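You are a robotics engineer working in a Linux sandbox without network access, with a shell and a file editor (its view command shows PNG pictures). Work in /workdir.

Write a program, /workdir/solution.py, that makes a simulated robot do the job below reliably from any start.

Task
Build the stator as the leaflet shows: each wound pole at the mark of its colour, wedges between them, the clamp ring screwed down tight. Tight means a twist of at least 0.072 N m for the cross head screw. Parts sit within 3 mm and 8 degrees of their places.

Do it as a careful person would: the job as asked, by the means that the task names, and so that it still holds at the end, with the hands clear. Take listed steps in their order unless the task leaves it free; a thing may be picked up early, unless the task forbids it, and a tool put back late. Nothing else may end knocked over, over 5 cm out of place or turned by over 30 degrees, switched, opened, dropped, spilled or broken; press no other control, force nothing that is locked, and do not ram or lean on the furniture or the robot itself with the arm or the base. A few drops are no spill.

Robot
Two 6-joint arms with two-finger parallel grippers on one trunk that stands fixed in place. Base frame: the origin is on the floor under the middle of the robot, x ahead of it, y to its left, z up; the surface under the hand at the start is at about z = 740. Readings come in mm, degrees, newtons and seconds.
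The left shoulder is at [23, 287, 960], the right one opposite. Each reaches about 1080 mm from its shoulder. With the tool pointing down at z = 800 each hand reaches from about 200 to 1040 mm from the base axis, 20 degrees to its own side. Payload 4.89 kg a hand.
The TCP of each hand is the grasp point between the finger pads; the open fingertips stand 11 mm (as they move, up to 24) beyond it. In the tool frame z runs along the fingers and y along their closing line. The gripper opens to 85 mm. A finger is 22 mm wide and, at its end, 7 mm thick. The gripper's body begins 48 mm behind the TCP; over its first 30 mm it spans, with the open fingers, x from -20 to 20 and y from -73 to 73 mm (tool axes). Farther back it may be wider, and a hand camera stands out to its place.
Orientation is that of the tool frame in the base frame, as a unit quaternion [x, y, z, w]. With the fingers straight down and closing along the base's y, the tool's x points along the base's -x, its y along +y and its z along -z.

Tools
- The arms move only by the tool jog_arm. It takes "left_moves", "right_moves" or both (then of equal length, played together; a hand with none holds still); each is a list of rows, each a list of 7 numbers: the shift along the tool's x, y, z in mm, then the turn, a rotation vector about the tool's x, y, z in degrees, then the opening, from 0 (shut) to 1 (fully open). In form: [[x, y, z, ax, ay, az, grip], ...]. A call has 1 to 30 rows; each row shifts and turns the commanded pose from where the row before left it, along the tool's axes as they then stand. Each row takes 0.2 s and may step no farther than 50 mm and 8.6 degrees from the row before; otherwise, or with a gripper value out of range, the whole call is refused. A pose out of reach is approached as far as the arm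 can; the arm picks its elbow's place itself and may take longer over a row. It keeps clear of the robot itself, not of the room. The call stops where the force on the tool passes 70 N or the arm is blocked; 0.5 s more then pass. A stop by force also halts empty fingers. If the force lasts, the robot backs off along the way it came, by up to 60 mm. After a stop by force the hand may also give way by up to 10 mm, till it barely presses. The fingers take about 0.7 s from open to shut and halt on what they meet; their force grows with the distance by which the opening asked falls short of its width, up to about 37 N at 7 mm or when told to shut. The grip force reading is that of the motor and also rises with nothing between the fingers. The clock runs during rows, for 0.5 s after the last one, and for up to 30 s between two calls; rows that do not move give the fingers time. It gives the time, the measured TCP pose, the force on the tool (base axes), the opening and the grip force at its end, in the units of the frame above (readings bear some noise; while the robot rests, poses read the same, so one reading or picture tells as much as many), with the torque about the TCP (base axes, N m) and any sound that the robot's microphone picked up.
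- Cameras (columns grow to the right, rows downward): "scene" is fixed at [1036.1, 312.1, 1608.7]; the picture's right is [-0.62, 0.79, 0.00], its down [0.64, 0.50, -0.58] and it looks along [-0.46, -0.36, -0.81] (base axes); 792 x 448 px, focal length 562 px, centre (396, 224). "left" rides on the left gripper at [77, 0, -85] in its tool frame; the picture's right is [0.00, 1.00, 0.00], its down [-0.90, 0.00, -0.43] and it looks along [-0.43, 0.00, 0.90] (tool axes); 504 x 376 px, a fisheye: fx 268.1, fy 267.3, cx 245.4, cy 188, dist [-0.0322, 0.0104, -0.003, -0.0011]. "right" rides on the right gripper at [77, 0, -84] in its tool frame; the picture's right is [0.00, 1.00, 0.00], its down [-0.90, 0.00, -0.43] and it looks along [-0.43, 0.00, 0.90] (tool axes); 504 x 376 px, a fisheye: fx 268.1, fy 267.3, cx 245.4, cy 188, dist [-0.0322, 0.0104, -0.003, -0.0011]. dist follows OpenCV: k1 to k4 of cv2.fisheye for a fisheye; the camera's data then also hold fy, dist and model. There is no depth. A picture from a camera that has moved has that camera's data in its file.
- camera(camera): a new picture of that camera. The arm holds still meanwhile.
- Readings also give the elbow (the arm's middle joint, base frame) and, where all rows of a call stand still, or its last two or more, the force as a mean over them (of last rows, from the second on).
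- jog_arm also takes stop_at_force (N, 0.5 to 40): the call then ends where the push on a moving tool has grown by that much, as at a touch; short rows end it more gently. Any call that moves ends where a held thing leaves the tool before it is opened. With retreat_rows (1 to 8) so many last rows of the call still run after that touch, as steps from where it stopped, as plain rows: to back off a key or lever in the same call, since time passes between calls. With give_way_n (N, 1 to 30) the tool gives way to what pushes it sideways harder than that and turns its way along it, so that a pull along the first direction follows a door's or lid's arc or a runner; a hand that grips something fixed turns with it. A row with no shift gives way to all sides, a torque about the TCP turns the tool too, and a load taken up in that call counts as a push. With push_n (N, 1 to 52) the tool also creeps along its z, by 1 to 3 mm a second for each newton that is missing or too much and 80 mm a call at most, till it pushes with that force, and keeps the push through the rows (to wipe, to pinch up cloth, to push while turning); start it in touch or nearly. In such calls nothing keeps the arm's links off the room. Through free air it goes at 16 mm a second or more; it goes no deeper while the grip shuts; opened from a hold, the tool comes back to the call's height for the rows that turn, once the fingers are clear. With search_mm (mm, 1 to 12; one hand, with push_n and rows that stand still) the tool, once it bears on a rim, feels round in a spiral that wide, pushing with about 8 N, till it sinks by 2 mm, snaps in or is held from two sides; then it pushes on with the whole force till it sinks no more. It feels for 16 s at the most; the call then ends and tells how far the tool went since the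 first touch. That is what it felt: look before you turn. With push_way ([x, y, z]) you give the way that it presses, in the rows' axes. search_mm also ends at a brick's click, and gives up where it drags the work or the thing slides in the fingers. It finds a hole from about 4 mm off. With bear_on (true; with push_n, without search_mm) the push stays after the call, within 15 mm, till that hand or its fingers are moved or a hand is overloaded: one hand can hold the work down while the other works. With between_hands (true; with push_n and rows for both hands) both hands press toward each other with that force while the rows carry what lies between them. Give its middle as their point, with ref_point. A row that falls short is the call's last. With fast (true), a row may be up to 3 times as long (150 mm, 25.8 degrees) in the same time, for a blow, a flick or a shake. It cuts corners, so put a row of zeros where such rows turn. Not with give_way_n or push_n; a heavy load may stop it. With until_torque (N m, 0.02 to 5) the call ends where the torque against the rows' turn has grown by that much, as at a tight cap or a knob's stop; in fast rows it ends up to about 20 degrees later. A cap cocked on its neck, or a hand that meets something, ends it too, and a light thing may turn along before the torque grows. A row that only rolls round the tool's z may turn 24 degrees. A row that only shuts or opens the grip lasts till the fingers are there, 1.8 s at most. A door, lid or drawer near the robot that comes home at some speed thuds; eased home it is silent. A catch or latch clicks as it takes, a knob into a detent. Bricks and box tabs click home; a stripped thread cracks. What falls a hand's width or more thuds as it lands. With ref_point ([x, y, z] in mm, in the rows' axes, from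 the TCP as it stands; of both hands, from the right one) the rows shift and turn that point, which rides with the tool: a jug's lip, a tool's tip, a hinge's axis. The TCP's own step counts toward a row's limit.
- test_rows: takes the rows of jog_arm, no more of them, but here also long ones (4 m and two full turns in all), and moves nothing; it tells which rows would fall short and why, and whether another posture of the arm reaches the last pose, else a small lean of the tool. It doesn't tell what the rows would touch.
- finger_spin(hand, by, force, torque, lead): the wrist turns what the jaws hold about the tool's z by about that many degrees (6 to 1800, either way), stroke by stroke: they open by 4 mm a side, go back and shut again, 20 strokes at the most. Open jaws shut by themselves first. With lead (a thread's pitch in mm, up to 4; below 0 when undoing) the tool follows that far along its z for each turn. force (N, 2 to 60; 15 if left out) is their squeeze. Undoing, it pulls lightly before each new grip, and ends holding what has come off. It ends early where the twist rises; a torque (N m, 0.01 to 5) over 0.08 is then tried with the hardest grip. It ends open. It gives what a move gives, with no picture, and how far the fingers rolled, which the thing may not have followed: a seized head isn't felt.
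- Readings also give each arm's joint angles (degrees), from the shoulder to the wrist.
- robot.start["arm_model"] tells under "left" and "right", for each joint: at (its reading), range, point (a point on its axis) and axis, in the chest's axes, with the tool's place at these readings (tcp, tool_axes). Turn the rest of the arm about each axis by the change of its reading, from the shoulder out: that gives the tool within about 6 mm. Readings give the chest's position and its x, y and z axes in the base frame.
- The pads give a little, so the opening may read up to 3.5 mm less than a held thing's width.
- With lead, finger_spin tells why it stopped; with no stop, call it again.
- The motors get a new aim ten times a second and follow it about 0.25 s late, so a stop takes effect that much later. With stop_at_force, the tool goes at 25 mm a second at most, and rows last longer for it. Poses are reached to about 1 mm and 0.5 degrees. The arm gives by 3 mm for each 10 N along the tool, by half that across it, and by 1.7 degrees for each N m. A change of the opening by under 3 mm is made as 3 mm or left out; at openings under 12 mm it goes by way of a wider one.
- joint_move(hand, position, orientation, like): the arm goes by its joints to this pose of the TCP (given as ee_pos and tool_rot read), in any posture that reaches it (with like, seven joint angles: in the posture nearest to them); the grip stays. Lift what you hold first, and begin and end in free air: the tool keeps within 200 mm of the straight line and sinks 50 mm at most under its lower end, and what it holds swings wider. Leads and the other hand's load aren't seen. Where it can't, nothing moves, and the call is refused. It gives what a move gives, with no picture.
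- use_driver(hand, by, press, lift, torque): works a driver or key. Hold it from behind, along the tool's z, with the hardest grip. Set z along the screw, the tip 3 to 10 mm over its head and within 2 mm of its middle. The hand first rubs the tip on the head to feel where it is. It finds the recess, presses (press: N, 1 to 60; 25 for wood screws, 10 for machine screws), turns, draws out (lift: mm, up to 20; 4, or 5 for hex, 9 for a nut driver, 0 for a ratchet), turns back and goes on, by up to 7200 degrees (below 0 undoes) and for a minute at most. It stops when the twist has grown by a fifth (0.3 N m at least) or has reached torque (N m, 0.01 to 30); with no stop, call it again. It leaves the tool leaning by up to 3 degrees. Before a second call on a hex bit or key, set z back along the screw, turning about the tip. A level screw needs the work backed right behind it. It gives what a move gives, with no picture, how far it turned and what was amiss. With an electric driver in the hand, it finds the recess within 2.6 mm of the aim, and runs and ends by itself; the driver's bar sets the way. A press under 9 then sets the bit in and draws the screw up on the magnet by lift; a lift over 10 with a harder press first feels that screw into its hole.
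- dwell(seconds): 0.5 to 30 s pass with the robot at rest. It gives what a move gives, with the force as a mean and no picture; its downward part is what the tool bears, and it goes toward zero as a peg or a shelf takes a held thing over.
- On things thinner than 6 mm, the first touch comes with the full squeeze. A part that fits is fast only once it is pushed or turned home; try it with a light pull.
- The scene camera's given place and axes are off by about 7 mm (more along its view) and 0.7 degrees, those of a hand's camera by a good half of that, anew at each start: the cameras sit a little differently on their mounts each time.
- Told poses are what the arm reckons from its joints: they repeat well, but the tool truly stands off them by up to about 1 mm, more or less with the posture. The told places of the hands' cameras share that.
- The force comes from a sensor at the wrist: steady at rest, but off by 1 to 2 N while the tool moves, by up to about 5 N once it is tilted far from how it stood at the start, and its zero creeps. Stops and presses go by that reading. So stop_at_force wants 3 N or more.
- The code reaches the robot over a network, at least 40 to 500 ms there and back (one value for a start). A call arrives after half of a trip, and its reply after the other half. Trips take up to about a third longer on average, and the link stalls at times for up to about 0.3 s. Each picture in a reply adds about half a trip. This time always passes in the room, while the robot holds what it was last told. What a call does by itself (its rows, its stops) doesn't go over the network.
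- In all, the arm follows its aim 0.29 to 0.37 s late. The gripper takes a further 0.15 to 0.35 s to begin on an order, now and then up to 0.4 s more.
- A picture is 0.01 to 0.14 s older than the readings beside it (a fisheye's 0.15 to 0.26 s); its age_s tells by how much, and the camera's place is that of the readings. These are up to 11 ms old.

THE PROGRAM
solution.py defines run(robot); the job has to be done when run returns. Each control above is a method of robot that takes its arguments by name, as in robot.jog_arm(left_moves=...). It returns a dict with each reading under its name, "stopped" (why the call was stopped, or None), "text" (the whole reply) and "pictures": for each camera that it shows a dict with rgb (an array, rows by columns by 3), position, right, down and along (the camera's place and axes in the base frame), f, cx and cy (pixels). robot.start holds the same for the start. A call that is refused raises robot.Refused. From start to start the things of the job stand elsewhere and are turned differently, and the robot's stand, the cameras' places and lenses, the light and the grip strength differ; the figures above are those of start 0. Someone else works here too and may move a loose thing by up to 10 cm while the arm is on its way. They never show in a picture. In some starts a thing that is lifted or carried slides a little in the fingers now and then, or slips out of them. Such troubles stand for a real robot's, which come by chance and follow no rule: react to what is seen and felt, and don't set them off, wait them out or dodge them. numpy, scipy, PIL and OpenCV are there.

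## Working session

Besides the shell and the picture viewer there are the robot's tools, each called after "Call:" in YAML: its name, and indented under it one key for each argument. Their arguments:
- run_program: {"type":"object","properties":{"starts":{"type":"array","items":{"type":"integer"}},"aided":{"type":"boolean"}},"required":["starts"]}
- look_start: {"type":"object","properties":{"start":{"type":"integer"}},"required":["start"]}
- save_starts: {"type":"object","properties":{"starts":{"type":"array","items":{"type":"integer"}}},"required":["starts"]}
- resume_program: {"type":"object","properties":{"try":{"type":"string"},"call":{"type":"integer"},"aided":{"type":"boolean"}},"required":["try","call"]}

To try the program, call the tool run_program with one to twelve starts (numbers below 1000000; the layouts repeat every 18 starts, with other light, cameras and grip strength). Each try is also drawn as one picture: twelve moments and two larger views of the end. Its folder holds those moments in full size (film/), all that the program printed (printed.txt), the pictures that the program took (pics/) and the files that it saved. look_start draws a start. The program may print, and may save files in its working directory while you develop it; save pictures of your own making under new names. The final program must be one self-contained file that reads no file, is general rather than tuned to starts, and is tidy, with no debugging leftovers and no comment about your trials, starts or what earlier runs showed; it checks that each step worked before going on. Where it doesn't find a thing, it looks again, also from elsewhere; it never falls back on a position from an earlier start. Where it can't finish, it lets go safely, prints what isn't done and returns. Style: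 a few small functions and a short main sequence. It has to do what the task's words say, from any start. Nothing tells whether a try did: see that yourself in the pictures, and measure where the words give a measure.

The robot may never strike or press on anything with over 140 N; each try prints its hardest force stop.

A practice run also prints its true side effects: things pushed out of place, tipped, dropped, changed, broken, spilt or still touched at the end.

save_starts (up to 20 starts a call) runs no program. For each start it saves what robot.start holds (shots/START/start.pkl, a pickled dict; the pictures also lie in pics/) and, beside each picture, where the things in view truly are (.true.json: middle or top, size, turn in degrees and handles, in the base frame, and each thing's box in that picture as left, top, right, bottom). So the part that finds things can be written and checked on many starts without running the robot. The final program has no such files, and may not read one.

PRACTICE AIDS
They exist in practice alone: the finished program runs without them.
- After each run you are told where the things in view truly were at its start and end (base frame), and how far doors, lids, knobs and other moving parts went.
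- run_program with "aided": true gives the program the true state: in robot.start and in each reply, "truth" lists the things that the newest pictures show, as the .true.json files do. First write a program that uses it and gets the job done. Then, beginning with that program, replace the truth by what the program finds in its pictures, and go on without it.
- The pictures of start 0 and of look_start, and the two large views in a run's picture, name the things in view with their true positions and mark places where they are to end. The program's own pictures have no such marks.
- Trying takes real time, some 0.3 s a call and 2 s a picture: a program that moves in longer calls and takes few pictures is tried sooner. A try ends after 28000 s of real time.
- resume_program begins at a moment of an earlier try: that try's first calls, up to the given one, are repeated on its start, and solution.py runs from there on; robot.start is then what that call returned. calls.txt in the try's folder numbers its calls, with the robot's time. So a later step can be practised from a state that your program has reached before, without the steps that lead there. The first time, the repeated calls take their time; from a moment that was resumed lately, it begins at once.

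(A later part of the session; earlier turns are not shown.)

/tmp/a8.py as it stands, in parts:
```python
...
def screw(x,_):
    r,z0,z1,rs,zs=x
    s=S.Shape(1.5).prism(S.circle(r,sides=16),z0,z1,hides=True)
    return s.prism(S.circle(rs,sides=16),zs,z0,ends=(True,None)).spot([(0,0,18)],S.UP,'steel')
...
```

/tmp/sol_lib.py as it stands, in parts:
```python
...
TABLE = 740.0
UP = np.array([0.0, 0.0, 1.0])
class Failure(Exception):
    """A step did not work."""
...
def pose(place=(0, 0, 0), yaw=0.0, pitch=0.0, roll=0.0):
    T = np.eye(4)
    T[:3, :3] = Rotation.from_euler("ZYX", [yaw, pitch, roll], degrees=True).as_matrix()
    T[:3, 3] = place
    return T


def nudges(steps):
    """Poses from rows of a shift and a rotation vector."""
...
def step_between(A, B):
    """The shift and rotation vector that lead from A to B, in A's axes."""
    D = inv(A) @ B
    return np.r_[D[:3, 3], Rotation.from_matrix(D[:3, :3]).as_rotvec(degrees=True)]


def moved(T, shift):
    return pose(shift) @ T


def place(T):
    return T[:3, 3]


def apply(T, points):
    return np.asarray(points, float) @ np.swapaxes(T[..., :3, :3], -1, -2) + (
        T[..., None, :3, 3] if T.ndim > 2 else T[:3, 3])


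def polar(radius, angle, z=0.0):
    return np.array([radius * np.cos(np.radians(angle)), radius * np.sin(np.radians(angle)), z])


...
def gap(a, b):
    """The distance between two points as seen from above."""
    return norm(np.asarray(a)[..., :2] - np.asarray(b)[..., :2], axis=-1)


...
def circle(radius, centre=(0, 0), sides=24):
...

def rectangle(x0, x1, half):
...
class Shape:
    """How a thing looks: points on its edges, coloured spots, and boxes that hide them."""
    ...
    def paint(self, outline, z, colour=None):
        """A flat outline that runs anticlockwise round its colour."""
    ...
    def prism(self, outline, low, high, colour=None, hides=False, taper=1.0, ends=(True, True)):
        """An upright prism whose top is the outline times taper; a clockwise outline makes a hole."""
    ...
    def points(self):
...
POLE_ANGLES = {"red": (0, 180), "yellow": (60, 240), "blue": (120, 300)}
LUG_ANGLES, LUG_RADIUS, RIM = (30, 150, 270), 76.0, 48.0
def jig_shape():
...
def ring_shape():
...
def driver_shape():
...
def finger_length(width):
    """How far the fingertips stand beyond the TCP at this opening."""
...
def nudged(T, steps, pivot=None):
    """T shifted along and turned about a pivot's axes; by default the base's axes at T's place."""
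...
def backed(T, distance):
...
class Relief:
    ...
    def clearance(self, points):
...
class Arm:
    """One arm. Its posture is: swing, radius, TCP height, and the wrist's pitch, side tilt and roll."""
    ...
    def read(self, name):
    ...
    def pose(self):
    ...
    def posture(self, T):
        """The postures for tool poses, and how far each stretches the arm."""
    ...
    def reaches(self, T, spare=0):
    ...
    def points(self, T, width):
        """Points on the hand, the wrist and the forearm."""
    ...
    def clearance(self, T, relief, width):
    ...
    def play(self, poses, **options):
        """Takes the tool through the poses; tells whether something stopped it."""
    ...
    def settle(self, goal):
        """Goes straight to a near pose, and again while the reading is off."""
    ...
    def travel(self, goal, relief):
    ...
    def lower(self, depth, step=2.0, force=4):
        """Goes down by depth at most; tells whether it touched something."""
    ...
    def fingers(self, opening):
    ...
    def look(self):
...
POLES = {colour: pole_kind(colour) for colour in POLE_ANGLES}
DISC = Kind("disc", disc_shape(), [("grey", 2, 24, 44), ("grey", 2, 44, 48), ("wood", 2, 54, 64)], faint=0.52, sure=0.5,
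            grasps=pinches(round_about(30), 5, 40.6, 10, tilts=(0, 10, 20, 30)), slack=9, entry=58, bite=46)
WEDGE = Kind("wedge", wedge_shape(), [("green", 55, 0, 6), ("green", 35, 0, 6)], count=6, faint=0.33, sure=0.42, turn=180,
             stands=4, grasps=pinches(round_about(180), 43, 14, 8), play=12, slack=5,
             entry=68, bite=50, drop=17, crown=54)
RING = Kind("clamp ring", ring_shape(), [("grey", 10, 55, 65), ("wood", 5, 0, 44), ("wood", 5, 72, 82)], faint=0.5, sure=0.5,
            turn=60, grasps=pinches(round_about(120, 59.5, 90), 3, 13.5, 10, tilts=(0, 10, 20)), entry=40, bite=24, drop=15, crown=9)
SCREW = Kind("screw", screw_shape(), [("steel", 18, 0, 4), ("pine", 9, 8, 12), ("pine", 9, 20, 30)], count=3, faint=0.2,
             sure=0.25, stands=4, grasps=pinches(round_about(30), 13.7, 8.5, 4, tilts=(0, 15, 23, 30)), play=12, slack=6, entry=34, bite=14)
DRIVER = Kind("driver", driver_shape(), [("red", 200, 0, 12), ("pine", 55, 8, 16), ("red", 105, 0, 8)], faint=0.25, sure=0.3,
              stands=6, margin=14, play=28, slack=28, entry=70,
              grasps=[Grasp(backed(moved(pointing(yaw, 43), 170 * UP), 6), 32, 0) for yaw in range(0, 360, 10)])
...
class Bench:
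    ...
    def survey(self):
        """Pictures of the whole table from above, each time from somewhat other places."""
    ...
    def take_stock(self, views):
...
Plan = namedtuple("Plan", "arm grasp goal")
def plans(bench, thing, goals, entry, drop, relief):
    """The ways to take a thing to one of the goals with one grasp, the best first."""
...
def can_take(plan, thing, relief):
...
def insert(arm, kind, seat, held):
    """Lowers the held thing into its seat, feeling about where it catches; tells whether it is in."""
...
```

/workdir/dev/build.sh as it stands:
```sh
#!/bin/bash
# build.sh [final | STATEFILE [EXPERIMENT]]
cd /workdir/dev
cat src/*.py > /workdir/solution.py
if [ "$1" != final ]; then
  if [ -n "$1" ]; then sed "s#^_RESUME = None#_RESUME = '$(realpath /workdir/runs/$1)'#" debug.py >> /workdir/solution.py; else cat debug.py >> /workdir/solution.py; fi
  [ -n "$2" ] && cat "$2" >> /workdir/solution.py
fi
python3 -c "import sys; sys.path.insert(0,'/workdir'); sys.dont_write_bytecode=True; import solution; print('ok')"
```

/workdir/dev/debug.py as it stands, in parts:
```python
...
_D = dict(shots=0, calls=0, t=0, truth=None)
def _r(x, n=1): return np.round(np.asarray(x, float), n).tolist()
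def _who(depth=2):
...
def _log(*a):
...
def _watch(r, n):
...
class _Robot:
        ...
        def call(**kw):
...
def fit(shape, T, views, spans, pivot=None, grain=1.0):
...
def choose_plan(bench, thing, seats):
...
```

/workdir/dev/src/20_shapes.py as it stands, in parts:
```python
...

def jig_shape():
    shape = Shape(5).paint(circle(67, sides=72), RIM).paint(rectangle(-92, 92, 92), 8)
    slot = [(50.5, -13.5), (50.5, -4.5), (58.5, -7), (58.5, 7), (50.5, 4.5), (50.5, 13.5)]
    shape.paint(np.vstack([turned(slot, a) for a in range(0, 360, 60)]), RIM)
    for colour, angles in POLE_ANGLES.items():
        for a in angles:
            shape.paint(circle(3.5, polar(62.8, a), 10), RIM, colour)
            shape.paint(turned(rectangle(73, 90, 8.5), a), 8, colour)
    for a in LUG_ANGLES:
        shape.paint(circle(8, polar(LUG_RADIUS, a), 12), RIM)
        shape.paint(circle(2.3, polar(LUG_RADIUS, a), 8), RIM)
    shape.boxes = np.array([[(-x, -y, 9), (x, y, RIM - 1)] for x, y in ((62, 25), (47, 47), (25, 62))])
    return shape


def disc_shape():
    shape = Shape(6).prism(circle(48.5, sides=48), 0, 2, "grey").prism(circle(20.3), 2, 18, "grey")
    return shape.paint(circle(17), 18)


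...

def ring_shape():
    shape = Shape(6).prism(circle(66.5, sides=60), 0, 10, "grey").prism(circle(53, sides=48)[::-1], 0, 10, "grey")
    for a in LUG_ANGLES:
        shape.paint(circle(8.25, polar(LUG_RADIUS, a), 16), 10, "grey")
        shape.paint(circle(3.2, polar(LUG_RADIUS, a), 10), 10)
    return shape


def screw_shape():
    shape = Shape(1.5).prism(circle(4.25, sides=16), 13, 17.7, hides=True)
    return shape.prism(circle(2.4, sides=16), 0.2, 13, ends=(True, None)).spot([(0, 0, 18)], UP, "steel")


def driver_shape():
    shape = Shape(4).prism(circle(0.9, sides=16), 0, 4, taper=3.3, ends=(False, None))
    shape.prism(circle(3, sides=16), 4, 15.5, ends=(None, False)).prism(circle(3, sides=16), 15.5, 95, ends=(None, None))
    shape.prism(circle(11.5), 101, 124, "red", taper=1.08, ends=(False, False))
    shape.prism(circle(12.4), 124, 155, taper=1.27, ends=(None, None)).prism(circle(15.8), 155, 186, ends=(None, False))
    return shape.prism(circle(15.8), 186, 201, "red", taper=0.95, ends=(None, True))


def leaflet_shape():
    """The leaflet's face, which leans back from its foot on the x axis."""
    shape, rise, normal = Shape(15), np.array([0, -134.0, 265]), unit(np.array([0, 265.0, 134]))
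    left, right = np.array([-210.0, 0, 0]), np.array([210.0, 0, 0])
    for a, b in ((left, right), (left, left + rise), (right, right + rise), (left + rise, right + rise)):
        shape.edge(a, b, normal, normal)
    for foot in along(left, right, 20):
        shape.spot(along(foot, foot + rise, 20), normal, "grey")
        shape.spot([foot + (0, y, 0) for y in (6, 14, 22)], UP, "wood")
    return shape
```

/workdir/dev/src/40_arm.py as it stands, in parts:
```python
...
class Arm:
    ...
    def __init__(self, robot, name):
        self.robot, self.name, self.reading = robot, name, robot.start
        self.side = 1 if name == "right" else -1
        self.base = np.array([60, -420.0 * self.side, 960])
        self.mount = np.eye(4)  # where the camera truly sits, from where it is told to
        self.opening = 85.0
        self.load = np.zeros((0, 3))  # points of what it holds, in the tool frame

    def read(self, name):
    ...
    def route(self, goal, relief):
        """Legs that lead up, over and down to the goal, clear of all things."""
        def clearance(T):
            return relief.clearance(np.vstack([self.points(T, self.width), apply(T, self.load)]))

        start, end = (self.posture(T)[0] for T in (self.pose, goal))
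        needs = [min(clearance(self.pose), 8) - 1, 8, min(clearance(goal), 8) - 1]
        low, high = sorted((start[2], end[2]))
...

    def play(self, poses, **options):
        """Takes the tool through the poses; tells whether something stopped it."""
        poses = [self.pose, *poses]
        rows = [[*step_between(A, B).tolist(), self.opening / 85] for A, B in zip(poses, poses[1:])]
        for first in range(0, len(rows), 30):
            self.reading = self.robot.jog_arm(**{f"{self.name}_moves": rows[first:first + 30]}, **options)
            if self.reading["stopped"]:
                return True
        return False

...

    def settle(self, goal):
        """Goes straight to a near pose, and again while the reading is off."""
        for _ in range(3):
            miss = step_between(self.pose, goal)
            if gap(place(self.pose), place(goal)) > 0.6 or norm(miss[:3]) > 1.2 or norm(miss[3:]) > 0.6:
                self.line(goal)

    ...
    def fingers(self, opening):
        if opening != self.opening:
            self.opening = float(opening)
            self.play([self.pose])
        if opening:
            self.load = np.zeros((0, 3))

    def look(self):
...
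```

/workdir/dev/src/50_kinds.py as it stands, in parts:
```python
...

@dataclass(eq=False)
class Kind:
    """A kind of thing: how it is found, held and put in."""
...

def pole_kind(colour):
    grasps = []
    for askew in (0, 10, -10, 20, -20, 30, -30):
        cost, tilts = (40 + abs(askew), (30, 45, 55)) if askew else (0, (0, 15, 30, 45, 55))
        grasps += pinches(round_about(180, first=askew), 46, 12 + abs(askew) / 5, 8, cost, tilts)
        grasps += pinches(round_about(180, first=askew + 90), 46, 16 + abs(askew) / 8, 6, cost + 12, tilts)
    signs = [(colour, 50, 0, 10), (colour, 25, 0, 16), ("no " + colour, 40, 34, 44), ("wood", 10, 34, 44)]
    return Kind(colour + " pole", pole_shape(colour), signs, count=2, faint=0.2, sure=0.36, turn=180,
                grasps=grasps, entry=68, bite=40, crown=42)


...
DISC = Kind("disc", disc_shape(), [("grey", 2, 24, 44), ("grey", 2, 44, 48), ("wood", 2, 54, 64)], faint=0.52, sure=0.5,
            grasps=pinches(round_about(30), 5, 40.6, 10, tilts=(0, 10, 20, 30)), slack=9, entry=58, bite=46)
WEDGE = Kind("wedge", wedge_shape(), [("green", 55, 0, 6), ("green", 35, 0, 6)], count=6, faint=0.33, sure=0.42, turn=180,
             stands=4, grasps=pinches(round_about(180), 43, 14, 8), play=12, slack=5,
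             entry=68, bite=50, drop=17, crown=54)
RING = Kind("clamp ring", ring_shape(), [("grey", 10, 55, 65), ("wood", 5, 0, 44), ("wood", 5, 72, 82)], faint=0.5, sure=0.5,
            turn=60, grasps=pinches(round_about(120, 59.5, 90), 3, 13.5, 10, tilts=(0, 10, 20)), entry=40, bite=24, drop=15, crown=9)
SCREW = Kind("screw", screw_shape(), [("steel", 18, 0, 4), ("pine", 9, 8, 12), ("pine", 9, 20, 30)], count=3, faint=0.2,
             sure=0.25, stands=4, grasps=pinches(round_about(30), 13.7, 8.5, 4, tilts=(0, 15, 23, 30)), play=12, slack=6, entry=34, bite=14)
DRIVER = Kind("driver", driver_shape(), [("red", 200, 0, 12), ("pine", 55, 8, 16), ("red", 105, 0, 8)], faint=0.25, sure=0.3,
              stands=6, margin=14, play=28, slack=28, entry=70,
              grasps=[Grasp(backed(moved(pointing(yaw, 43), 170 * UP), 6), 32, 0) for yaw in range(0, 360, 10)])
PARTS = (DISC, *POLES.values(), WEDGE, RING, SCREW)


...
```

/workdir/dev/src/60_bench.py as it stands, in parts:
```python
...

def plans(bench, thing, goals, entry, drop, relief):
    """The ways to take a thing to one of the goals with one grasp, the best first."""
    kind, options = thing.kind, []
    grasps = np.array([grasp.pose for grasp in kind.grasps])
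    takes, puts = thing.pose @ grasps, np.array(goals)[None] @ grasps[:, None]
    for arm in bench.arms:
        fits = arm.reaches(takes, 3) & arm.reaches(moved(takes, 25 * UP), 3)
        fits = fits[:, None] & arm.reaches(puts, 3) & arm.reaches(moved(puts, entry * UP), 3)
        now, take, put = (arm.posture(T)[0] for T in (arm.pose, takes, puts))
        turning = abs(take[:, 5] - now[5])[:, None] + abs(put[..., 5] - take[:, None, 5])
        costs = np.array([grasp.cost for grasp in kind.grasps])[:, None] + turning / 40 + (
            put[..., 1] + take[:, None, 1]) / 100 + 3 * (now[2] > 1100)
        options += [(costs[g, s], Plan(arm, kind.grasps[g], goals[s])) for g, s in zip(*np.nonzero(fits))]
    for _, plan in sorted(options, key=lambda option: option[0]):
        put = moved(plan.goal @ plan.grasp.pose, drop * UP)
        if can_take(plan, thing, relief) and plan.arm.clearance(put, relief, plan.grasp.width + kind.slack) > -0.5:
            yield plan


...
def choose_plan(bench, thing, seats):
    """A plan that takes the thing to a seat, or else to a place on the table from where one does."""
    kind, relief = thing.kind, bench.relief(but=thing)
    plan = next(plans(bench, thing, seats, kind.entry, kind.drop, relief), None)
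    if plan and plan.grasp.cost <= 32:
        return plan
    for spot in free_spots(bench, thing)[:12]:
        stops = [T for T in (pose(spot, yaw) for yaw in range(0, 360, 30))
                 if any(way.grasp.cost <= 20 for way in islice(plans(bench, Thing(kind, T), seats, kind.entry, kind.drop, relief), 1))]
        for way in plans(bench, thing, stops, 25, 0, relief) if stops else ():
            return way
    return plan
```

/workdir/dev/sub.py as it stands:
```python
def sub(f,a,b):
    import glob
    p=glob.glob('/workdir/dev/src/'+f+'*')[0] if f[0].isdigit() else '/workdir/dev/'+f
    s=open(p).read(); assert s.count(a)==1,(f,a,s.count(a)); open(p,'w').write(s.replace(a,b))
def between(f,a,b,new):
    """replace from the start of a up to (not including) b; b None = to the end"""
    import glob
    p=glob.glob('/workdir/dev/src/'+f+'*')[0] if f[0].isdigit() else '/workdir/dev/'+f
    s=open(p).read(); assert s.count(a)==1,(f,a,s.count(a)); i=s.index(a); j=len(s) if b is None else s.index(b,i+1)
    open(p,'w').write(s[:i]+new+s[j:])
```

```bash
cd /workdir; python3 - <<'EOF'
import sys; sys.path.insert(0,'/workdir/dev')
from sub import *
# ---- shapes
between('20','def jig_shape','def disc_shape','''def jig_shape():
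    shape = Shape(5).paint(circle(67.1, sides=72), RIM).paint(rectangle(-92, 92, 92), 8)
    slot = [(51, -14.5), (51, -4.5), (58.6, -7.1), (58.6, 7.1), (51, 4.5), (51, 14.5)]
    shape.paint(np.vstack([turned(slot, a) for a in range(0, 360, 60)]), RIM)
    for colour, angles in POLE_ANGLES.items():
        for a in angles:
            shape.paint(circle(3.8, polar(62.7, a), 10), RIM, colour)
            shape.paint(turned(rectangle(74, 89, 9.2), a), 8, colour)
    for a in LUG_ANGLES:
        shape.paint(circle(8.4, polar(LUG_RADIUS, a), 12), RIM)
        shape.paint(circle(2.3, polar(LUG_RADIUS, a), 8), RIM)
    shape.boxes = np.array([[(-x, -y, 9), (x, y, RIM - 1)] for x, y in ((62, 25), (47, 47), (25, 62))])
    return shape


''')
between('20','def ring_shape','def screw_shape','''def ring_shape():
    shape = Shape(6).prism(circle(67.3, sides=60), 0, 10, "grey").prism(circle(54, sides=48)[::-1], 0, 10, "grey")
    for a in LUG_ANGLES:
        shape.paint(circle(8.5, polar(LUG_RADIUS, a), 16), 5.5, "grey")
        shape.paint(circle(3.2, polar(LUG_RADIUS, a), 10), 5.5)
    return shape


''')
between('20','def driver_shape','def leaflet_shape','''def driver_shape():
    shape = Shape(4).prism(circle(2.35, sides=16), 1.3, 3, taper=1.17, ends=(False, None))
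    shape.prism(circle(2.75, sides=16), 3, 15, ends=(None, False)).prism(circle(2.75, sides=16), 15, 95, ends=(None, None))
    shape.prism(circle(11.7), 102.8, 124.3, "red", ends=(False, False))
    shape.prism(circle(11.7), 124.3, 153.5, taper=1.37, ends=(None, None))
    shape.prism(circle(16), 153.5, 188.4, taper=1.11, ends=(None, False))
    return shape.prism(circle(17.8), 188.4, 203, "red", taper=0.8, ends=(None, True))


''')
# ---- arm
sub('40','''        self.load = np.zeros((0, 3))  # points of what it holds, in the tool frame
''','''        self.thing, self.held = None, None  # what it holds, and that thing's pose in the tool frame
''')
sub('40','''        def clearance(T):
            return relief.clearance(np.vstack([self.points(T, self.width), apply(T, self.load)]))

''','''        def clearance(T):
            return relief.clearance(np.vstack([self.points(T, self.width), apply(T, load)]))

        load = apply(self.held, self.thing.kind.shape.points) if self.thing else np.zeros((0, 3))
''')
between('40','    def play(','    def settle','''    def play(self, poses, step=45.0, **options):
        """Takes the tool straight from pose to pose; tells whether something stopped it."""
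        rows = []
        for A, B in zip([self.pose, *poses], poses):
            way = step_between(A, B)
            count = int(max(norm(way[:3]) / step, norm(way[3:]) / 8.4)) + 1
            stops = nudges(np.outer(np.linspace(0, 1, count + 1), way))
            rows += [[*step_between(a, b).tolist(), self.opening / 85] for a, b in zip(stops, stops[1:])]
        for first in range(0, len(rows), 30):
            self.reading = self.robot.jog_arm(**{f"{self.name}_moves": rows[first:first + 30]}, **options)
            if self.reading["stopped"]:
                return True
        return False

    def line(self, goal, step=25.0, **options):
        return self.play([goal], step, **options)

''')
sub('40','''        if opening:
            self.load = np.zeros((0, 3))
''','''        if opening:
            self.thing = None
''')
# ---- kinds
between('50','@dataclass(eq=False)\nclass Kind','def pole_kind','''@dataclass(frozen=True)
class Descent:
    """Heights over a thing's place as it is put there."""
    entry: float  # where the hand stops to look
    bite: float  # where the thing may first meet something
    caught: float  # below which it is guided, and falls home if let go
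    drop: float = 0.0  # where it is let go


@dataclass(eq=False)
class Kind:
    """A kind of thing: how it is found, held and put in."""
    name: str
    shape: Shape
    signs: list = ()  # colour, height, inner and outer radius of what marks it from above
    count: int = 1
    faint: float = 0.0  # the least rating of a sighting from afar
    sure: float = 0.0  # the least rating of a sighting from close by
    turn: float = 0.0  # how far its yaw must be searched
    stands: float = 0.0  # its height over the table where it waits
    margin: float = 4.0  # how wide a berth the hand gives it
    grasps: list = ()
    play: float = 16.0  # how much wider than it the fingers open to take it
    slack: float = 8.0  # and to let it go
    descent: Descent = None  # into its seat
    crown: float = 0.0  # from which height on it shows when seated


''')
sub('50','grasps=grasps, entry=68, bite=40, crown=42)','grasps=grasps, descent=Descent(70, 40, 18), crown=42)')
sub('50','slack=9, entry=58, bite=46)','slack=9, descent=Descent(58, 46, 10))')
sub('50','entry=68, bite=50, drop=17, crown=54)','descent=Descent(70, 52, 26, 17), crown=54)')
sub('50','entry=40, bite=24, drop=15, crown=9)','descent=Descent(40, 24, 17.5, 15))')
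sub('50','slack=6, entry=34, bite=14)','slack=6, descent=Descent(34, 14, 4), crown=12)')
sub('50','slack=28, entry=70,','slack=28, descent=Descent(85, 55, 12),')
sub('50','PARTS = (DISC, *POLES.values(), WEDGE, RING, SCREW)','PARTS = (DISC, *POLES.values(), WEDGE, RING, SCREW)\nSET_DOWN = Descent(30, 16, 4)  # onto the table or into a holder')
# ---- bench
sub('60','''def plans(bench, thing, goals, entry, drop, relief):''','''def plans(bench, thing, goals, descent, relief):''')
sub('60','moved(puts, entry * UP)','moved(puts, descent.entry * UP)')
sub('60','moved(plan.goal @ plan.grasp.pose, drop * UP)','moved(plan.goal @ plan.grasp.pose, descent.drop * UP)')
sub('60','plan = next(plans(bench, thing, seats, kind.entry, kind.drop, relief), None)','plan = next(plans(bench, thing, seats, kind.descent, relief), None)')
sub('60','seats, kind.entry, kind.drop, relief), 1))]','seats, kind.descent, relief), 1))]')
sub('60','plans(bench, thing, stops, 25, 0, relief)','plans(bench, thing, stops, SET_DOWN, relief)')
EOF
cat > dev/src/70_build.py <<'EOF'


# ------------------------------------------------------------------ putting parts in

def approach(bench, thing, choose):
    """Brings a hand before the thing and finds its exact pose; gives the plan chosen from there."""
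    kind, viewer = thing.kind, None
    for _ in range(4):
        plan = choose()
        if plan is None:
            raise Failure(f"no hand can take the {kind.name} where it is needed")
        arm, before = plan.arm, backed(thing.pose @ plan.grasp.pose, 50)
        way = step_between(arm.pose, before)
        if arm is viewer and norm(way[:3]) < 20 and norm(way[3:]) < 20:
            break
        bench.call(arm)
        arm.fingers(plan.grasp.width + kind.play)
        arm.travel(before, bench.relief())
        viewer = arm
        T, score = fit(kind.shape, thing.pose, [arm.look()], (12, 12, 0, 0, 0, kind.turn))
        if score < kind.sure:
            raise Failure(f"the {kind.name} is not where it was")
        thing.pose = T
    return plan


def take(thing, plan):
    """Grips the thing and lifts it clear of where it stood."""
    arm, grasp, goal = plan.arm, plan.grasp, thing.pose @ plan.grasp.pose
    arm.fingers(grasp.width + thing.kind.play)
    arm.line(backed(goal, 25))
    if not arm.line(goal, 3, stop_at_force=5):
        arm.settle(goal)
        arm.fingers(0)
        if -5 < arm.width - grasp.width < 3:
            arm.thing, arm.held = thing, nudges(step_between(arm.pose, goal) * (1, 0, 1, 0, 1, 0)) @ inv(grasp.pose)
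            arm.line(moved(arm.pose, (80 if thing.kind is DRIVER else 25) * UP), 10)
            return check_grip(arm)
    arm.fingers(grasp.width + thing.kind.play)
    arm.line(backed(goal, 50))
    raise Failure(f"the fingers did not get round the {thing.kind.name}")


def check_grip(arm):
    if arm.width < 3:
        thing, arm.thing = arm.thing, None
        raise Failure(f"the {thing.kind.name} slipped out of the fingers")


def see_held(arm):
    """Looks how the thing sits in the fingers; gives the view."""
    check_grip(arm)
    view, shape, expected = arm.look(), arm.thing.kind.shape, arm.pose @ arm.held
    closing = np.degrees(np.arctan2(-arm.pose[0, 1], arm.pose[1, 1]))
    pads = pose(apply(arm.pose, (0, 0, finger_length(arm.width) - 6)), closing)
    if arm.thing.kind is DRIVER:
        T = fit(shape, expected, [view], (0, 0, 10, 0, 8, 0), pads, grain=1.5)[0]
        T = fit(shape, T, [view], (3, 1, 1, 1.5, 1.5, 0), pads)[0]
    else:
        T, best = fit(shape, expected, [view], (1.5, 1.5, 0, 0, 0, 0), pads)
        centred = nudged(expected, (0, (place(T) - place(expected)) @ pads[:3, 1], 0, 0, 0, 0), pads)
        for spans in ((0, 0, 12, 0, 20, 0), (8, 0, 12, 0, 20, 0)):
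            slid, score = fit(shape, centred, [view], spans, pads)
            if score > best + 0.04:
                T, best = slid, score
    arm.held = inv(arm.pose) @ T
    return view


def seeming_shift(bench, view):
    """How far off the jig stands by this hand's reckoning; the ring, once it is on, stands for it."""
    mark = next((thing for thing in bench.fixed if thing.kind is RING), bench.fixed[0])
    T, score = fit(mark.kind.shape, mark.pose, [view], (2.5, 2.5, 0, 0, 0, 0))
    shift = place(T) - place(mark.pose)
    return shift if score > 0.42 and norm(shift) < 3.5 else np.zeros(3)


def set_in(bench, arm, goal, descent):
    """Lowers the held thing into its place, trying round about where it catches; tells whether it is in."""
    arm.travel(moved(goal, descent.entry * UP) @ inv(arm.held), bench.relief(but=arm.thing))
    for offset in [0 * UP] * 2 + [polar(radius, a) for radius in (1.5, 3) for a in (0, 180, 120, 300, 240, 60)]:
        view = see_held(arm)
        shift = seeming_shift(bench, view) if gap(place(goal), place(bench.jig)) < 90 else 0
        put = moved(goal, offset + shift) @ inv(arm.held)
        arm.line(moved(put, (descent.bite + 4) * UP))
        arm.settle(moved(put, (descent.bite + 4) * UP))
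        arm.lower(descent.bite + 4 - (descent.drop or -3))
        check_grip(arm)
        if arm.pose[2, 3] - put[2, 3] < descent.caught:
            return True
        arm.line(moved(arm.pose, (put[2, 3] + descent.entry - arm.pose[2, 3]) * UP), 10)
    return False


def release(arm, grasp):
    arm.fingers(grasp.width + arm.thing.kind.slack)
    arm.line(moved(arm.pose, 25 * UP))
    arm.line(backed(arm.pose, 25))


def is_seated(bench, arm, thing):
    view = arm.look()
    crown, seat = thing.kind.shape.between(thing.kind.crown), moved(thing.pose, seeming_shift(bench, view))
    T, score = fit(crown, seat, [view], (1.5, 1.5, 0, 0, 0, 0))
    T, score = fit(crown, moved(seat, 14 * UP), [view], (0, 0, 10, 0, 0, 0))
    return True


def bring(bench, thing, seats):
    """Takes a thing to one of the seats, or to a better place on the table; gives the seat it is now in."""
    kind = thing.kind
    plan = approach(bench, thing, lambda: choose_plan(bench, thing, seats))
    arm, seat = plan.arm, next((seat for seat in seats if seat is plan.goal), None)
    take(thing, plan)
    if not set_in(bench, arm, plan.goal, SET_DOWN if seat is None else kind.descent):
        set_in(bench, arm, thing.pose, SET_DOWN)
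        release(arm, plan.grasp)
        raise Failure(f"the {kind.name} does not go in")
    release(arm, plan.grasp)
    thing.pose = plan.goal
    if seat is not None and not is_seated(bench, arm, thing):
        raise Failure(f"the {kind.name} does not sit in its place")
    return seat


def install(bench, kind, seats):
    """Fills all the seats with parts of a kind; each seat is a list of like poses in the jig."""
    seats, failures = [[bench.jig @ T for T in seat] for seat in seats], 0
    while seats:
        try:
            thing = next((thing for thing in bench.loose if thing.kind is kind), None)
            if thing is None:
                raise Failure(f"a {kind.name} was not found")
            filled = bring(bench, thing, sum(seats, []))
        except Failure as failure:
            failures += 1
            if failures > 2:
                raise
            print(f"Looking again: {failure}.")
            bench.take_stock(bench.survey())
            continue
        if filled is not None:
            seats = [seat for seat in seats if not any(T is filled for T in seat)]
            bench.loose.remove(thing)
            bench.fixed.append(thing)
EOF
cat > dev/src/80_screws.py <<'EOF'


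# ------------------------------------------------------------------ screwing

HEAD, SUNK, EAR = 63.0, 58.0, 53.0  # heights in the jig: a screw's head when loose and when down, the ring's ears
GRIP = DRIVER.grasps[0].pose
Stroke = namedtuple("Stroke", "axis first turn")


def driver_at(tip, axis, heading):
    return moved(axis @ pose(yaw=heading), tip)


def best_stroke(arm, head, relief):
    """The lean, first heading and turn of the longest stroke that the arm can make on a screw."""
    outward = np.degrees(np.arctan2(*(head - arm.base)[1::-1]))
    headings, strokes = np.arange(-200, 201, 5), []
    for lean in (0, 2, 4, 6, 8):
        axis = pose(yaw=outward, pitch=-lean)
        tools = [driver_at(head - 5 * UP, axis, heading) @ GRIP for heading in headings]
        free = [arm.reaches(T, 2) and arm.reaches(moved(T, 20 * UP), -3) and arm.clearance(T, relief, 32) > 5 for T in tools]
        for turn in (195, 105):
            firsts = [headings[k] for k in range(turn // 5, len(free)) if all(free[k - turn // 5:k + 1])]
            if firsts:
                strokes.append((turn - 20 * lean, Stroke(axis, firsts[len(firsts) // 2], turn)))
    return max(strokes, key=lambda pair: pair[0], default=(0, None))[1]


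def driver_plan(bench, heads):
    """The nearest arm that reaches all the screws with the driver, and how it takes the driver."""
    driver, relief = bench.driver, bench.relief(but=bench.driver)
    for arm in sorted(bench.arms, key=lambda arm: gap(arm.base, place(driver.pose))):
        takes = [plan for plan in (Plan(arm, grasp, driver.pose) for grasp in DRIVER.grasps)
                 if can_take(plan, driver, relief) and arm.reaches(moved(driver.pose @ plan.grasp.pose, 90 * UP), 3)]
        if takes and all(best_stroke(arm, head, relief) for head in heads):
            return min(takes, key=lambda plan: np.abs(arm.posture(driver.pose @ plan.grasp.pose)[0][4:]).sum())
    return None


def tip_of(arm):
    return place(arm.pose @ arm.held)


def set_tip(arm, head, stroke):
    """Lowers the driver onto a screw's head; tells whether it stands on it."""
    over = head + 3 * UP
    arm.line(driver_at(over, stroke.axis, stroke.first) @ inv(arm.held))
    for _ in range(4):
        if gap(over, tip_of(arm)) > 0.6:
            arm.line(moved(arm.pose, over - tip_of(arm)))
    return arm.lower(tip_of(arm)[2] - TABLE - EAR + 4, 1.0, 3) and tip_of(arm)[2] > TABLE + EAR + 0.5


def turn_screw(arm, head, stroke, careful):
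    """One stroke, which also rights the driver in the fingers; tells whether the screw held against it."""
    count, tip = int(np.ceil(stroke.turn / 8.15)), np.r_[head[:2], tip_of(arm)[2]]
    grip = apply(inv(arm.held), (0, 0, 6))
    askew = step_between(arm.held, inv(GRIP))[3:] * (1, 1, 0)
    helds = [arm.held @ pose(grip) @ nudges(np.r_[0, 0, 0, askew * k / count]) @ pose(-grip) for k in range(count + 1)]
    twists, size = [arm.read("torque")[2]], 2 if careful else count
    for first in range(0, count, size):
        tip[2], last = tip_of(arm)[2], min(first + size, count)
        poses = [driver_at(tip, stroke.axis, stroke.first - stroke.turn * k / count) @ inv(helds[k]) for k in range(first + 1, last + 1)]
        stopped = arm.play(poses, push_n=10, push_way=(-arm.held[:3, 2]).tolist(), until_torque=0.5)
        arm.held = helds[last]
        twists.append(arm.read("torque")[2])
        if stopped or careful and twists[-1] - min(twists[-3:]) > 0.25:
            arm.line(arm.pose @ arm.held @ pose(yaw=12) @ inv(arm.held))
            return True
    return False


def swing_back(arm, head, stroke):
    """Lifts the tip off the screw and turns back to where a stroke begins."""
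    arm.line(moved(arm.pose, (head[2] + 16 - tip_of(arm)[2]) * UP))
    axis_x = (inv(stroke.axis) @ arm.pose @ arm.held)[:2, 0]
    behind = (stroke.first - np.degrees(np.arctan2(*axis_x[::-1])) + 60) % 360 - 60
    headings = stroke.first - np.linspace(behind, 0, int(abs(behind) / 8) + 2)[1:]
    arm.play([driver_at(head + 12 * UP, stroke.axis, heading) @ inv(arm.held) for heading in headings])


def drive_screw(bench, arm, head):
    """Turns a screw, stroke by stroke, till it has twice held against the driver."""
    relief = bench.relief(but=arm.thing)
    stroke, turned, holds, misses = best_stroke(arm, head, relief), 0, 0, 0
    arm.travel(driver_at(head + 16 * UP, stroke.axis, stroke.first) @ inv(arm.held), relief)
    head = head + seeming_shift(bench, see_held(arm))
    while holds < 2:
        if turned > 5000 or misses > 6:
            raise Failure("a screw does not get tight")
        if set_tip(arm, head, stroke):
            holds = holds + 1 if turn_screw(arm, head, stroke, holds or turned + stroke.turn > 1950) else 0
            turned += stroke.turn - 15
        else:
            misses += 1
        swing_back(arm, head, stroke)
        see_held(arm)


def tighten_screws(bench):
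    """Takes the driver from its stand, tightens the screws and puts it back."""
    driver, heads = bench.driver, [apply(bench.jig, polar(LUG_RADIUS, a, HEAD)) for a in LUG_ANGLES]
    plan = approach(bench, driver, lambda: driver_plan(bench, heads))
    take(driver, plan)
    see_held(plan.arm)
    driver.pose[:2, 3] = tip_of(plan.arm)[:2]
    for head in heads:
        drive_screw(bench, plan.arm, head)
    set_in(bench, plan.arm, driver.pose, DRIVER.descent)
    release(plan.arm, plan.grasp)
EOF
python3 - <<'EOF'
import sys; sys.path.insert(0,'/workdir/dev')
from sub import *
between('debug.py','def _watch','class _Robot','''def _watch(r, n):
    arm = _D.get('arms', {}).get(n); T = pose(r[n + '_ee_pos']); T[:3, :3] = Rotation.from_quat(r[n + '_tool_rot']).as_matrix()
    if arm is None or arm.thing is None or not r.get('truth') or arm.opening: _D['held'] = None; return
    k = arm.thing.kind; L = [t for t in r['truth'] if k.name.split()[-1] in t['name'] and k.name.split()[0] in t['name']]
    h = _D.get('held'); c = apply(arm.held, (k.shape.points.min(0) + k.shape.points.max(0)) / 2) if h is None else h[0]
    if not L: return
    t = min(L, key=lambda t: norm(apply(inv(T), t['centre']) - c)); d = apply(inv(T), t['centre']) - c
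    if h is None:
        if norm(d) < 25: _D['held'] = (c + d, t['tilt'])
    elif k is not DRIVER and (2.5 < norm(d) < 25 or r[n + '_gripper_width'] < 3):
        _log('SLID', k.name, _who(3), 'tool', _r(d), 'base', _r(T[:3, :3] @ d), 'tilt', h[1], '->', t['tilt'], 'at', t['centre'], 'w', r[n + '_gripper_width']); _D['held'] = (c + d, t['tilt'])
_ainit = Arm.__init__
def _ainit2(s, robot, name): _ainit(s, robot, name); _D.setdefault('arms', {})[name] = s
Arm.__init__ = _ainit2
_see = see_held
def see_held(arm):
    old = arm.held; v = _see(arm); d = step_between(old, arm.held)
    if arm.thing.kind is DRIVER: _log('TIP', _r(place(arm.held)), 'axis', _r(step_between(inv(GRIP), arm.held)[3:]))
    elif abs(d[2]) > 2 or norm(d[3:]) > 2.5: _log('NOTE seen slid', arm.thing.kind.name, _r(d))
    return v
_turn = turn_screw
def turn_screw(arm, head, stroke, careful):
    a = tip_of(arm); r = _turn(arm, head, stroke, careful)
    t = min([t for t in _D['truth'] or [] if 'screw' in t['name']], key=lambda t: gap(t['centre'], head), default=None)
    _log('STROKE', 'tip', _r(a - head), '->', _r(tip_of(arm) - head), 'held' if r else '', t and gap(t['centre'], head) < 9 and (t['yaw'], t['foot_top_z'], _r(np.array(t['centre'][:2]) - head[:2])))
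    return r
''')
EOF
dev/build.sh 021_start1/state368.pkl
```

```text
ok
```

Call:
resume_program:
  try: "021_start1"
  call: 368
  aided: true

```text
start 1: the program ran to its end; ended at 701 s after 59 calls; force stops 0; side effects: st driver is still touched; picture: runs/023_start1/film.png
truly, at the start (base frame, mm): insulating disc middle [818.0, -200.0, 749.0], turned 121.0 degrees; red wound pole middle [754.0, 17.0, 768.0], turned -112.0 degrees; yellow wound pole middle [802.0, -80.0, 768.0], turned -70.0 degrees; blue wound pole middle [950.0, -95.0, 768.0], turned -57.0 degrees; red wound pole middle [862.0, -67.0, 768.0], turned -67.0 degrees; yellow wound pole middle [743.0, 95.0, 768.0], turned -119.0 degrees; blue wound pole middle [920.0, 66.0, 768.0], turned -103.0 degrees; slot wedge middle [500.0, 6.0, 771.0], turned -90.0 degrees; slot wedge middle [450.0, 6.0, 771.0], turned -90.0 degrees; slot wedge middle [400.0, 6.0, 771.0], turned -90.0 degrees; slot wedge middle [500.0, -44.0, 771.0], turned -90.0 degrees; slot wedge middle [450.0, -44.0, 771.0], turned -90.0 degrees; slot wedge middle [400.0, -44.0, 771.0], turned -90.0 degrees; clamp ring middle [453.0, -192.0, 745.0], turned -114.0 degrees; cross head screw middle [506.0, 75.0, 753.0], turned -180.0 degrees; cross head screw middle [470.0, 75.0, 753.0], turned -180.0 degrees
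truly, at the end (base frame, mm): insulating disc middle [660.0, -115.0, 757.0], turned 121.0 degrees; red wound pole middle [618.0, -115.0, 778.0], turned -180.0 degrees; yellow wound pole middle [639.0, -152.0, 778.0], turned -120.0 degrees; blue wound pole middle [681.0, -151.0, 778.0], turned -59.0 degrees; red wound pole middle [702.0, -115.0, 778.0], turned 0.0 degrees; yellow wound pole middle [682.0, -78.0, 778.0], turned 60.0 degrees; blue wound pole middle [639.0, -79.0, 778.0], turned 120.0 degrees; slot wedge middle [660.0, -159.0, 777.0], turned -90.0 degrees; slot wedge middle [621.0, -93.0, 777.0], turned 150.0 degrees; slot wedge middle [698.0, -93.0, 777.0], turned 31.0 degrees; slot wedge middle [698.0, -137.0, 777.0], turned -31.0 degrees; slot wedge middle [622.0, -137.0, 777.0], turned -150.0 degrees; slot wedge middle [661.0, -71.0, 777.0], turned 93.0 degrees; clamp ring middle [659.0, -124.0, 793.0], turned -180.0 degrees; cross screwdriver middle [308.0, -401.0, 1100.0], turned 179.0 degrees
Not done: a screw does not get tight.
```

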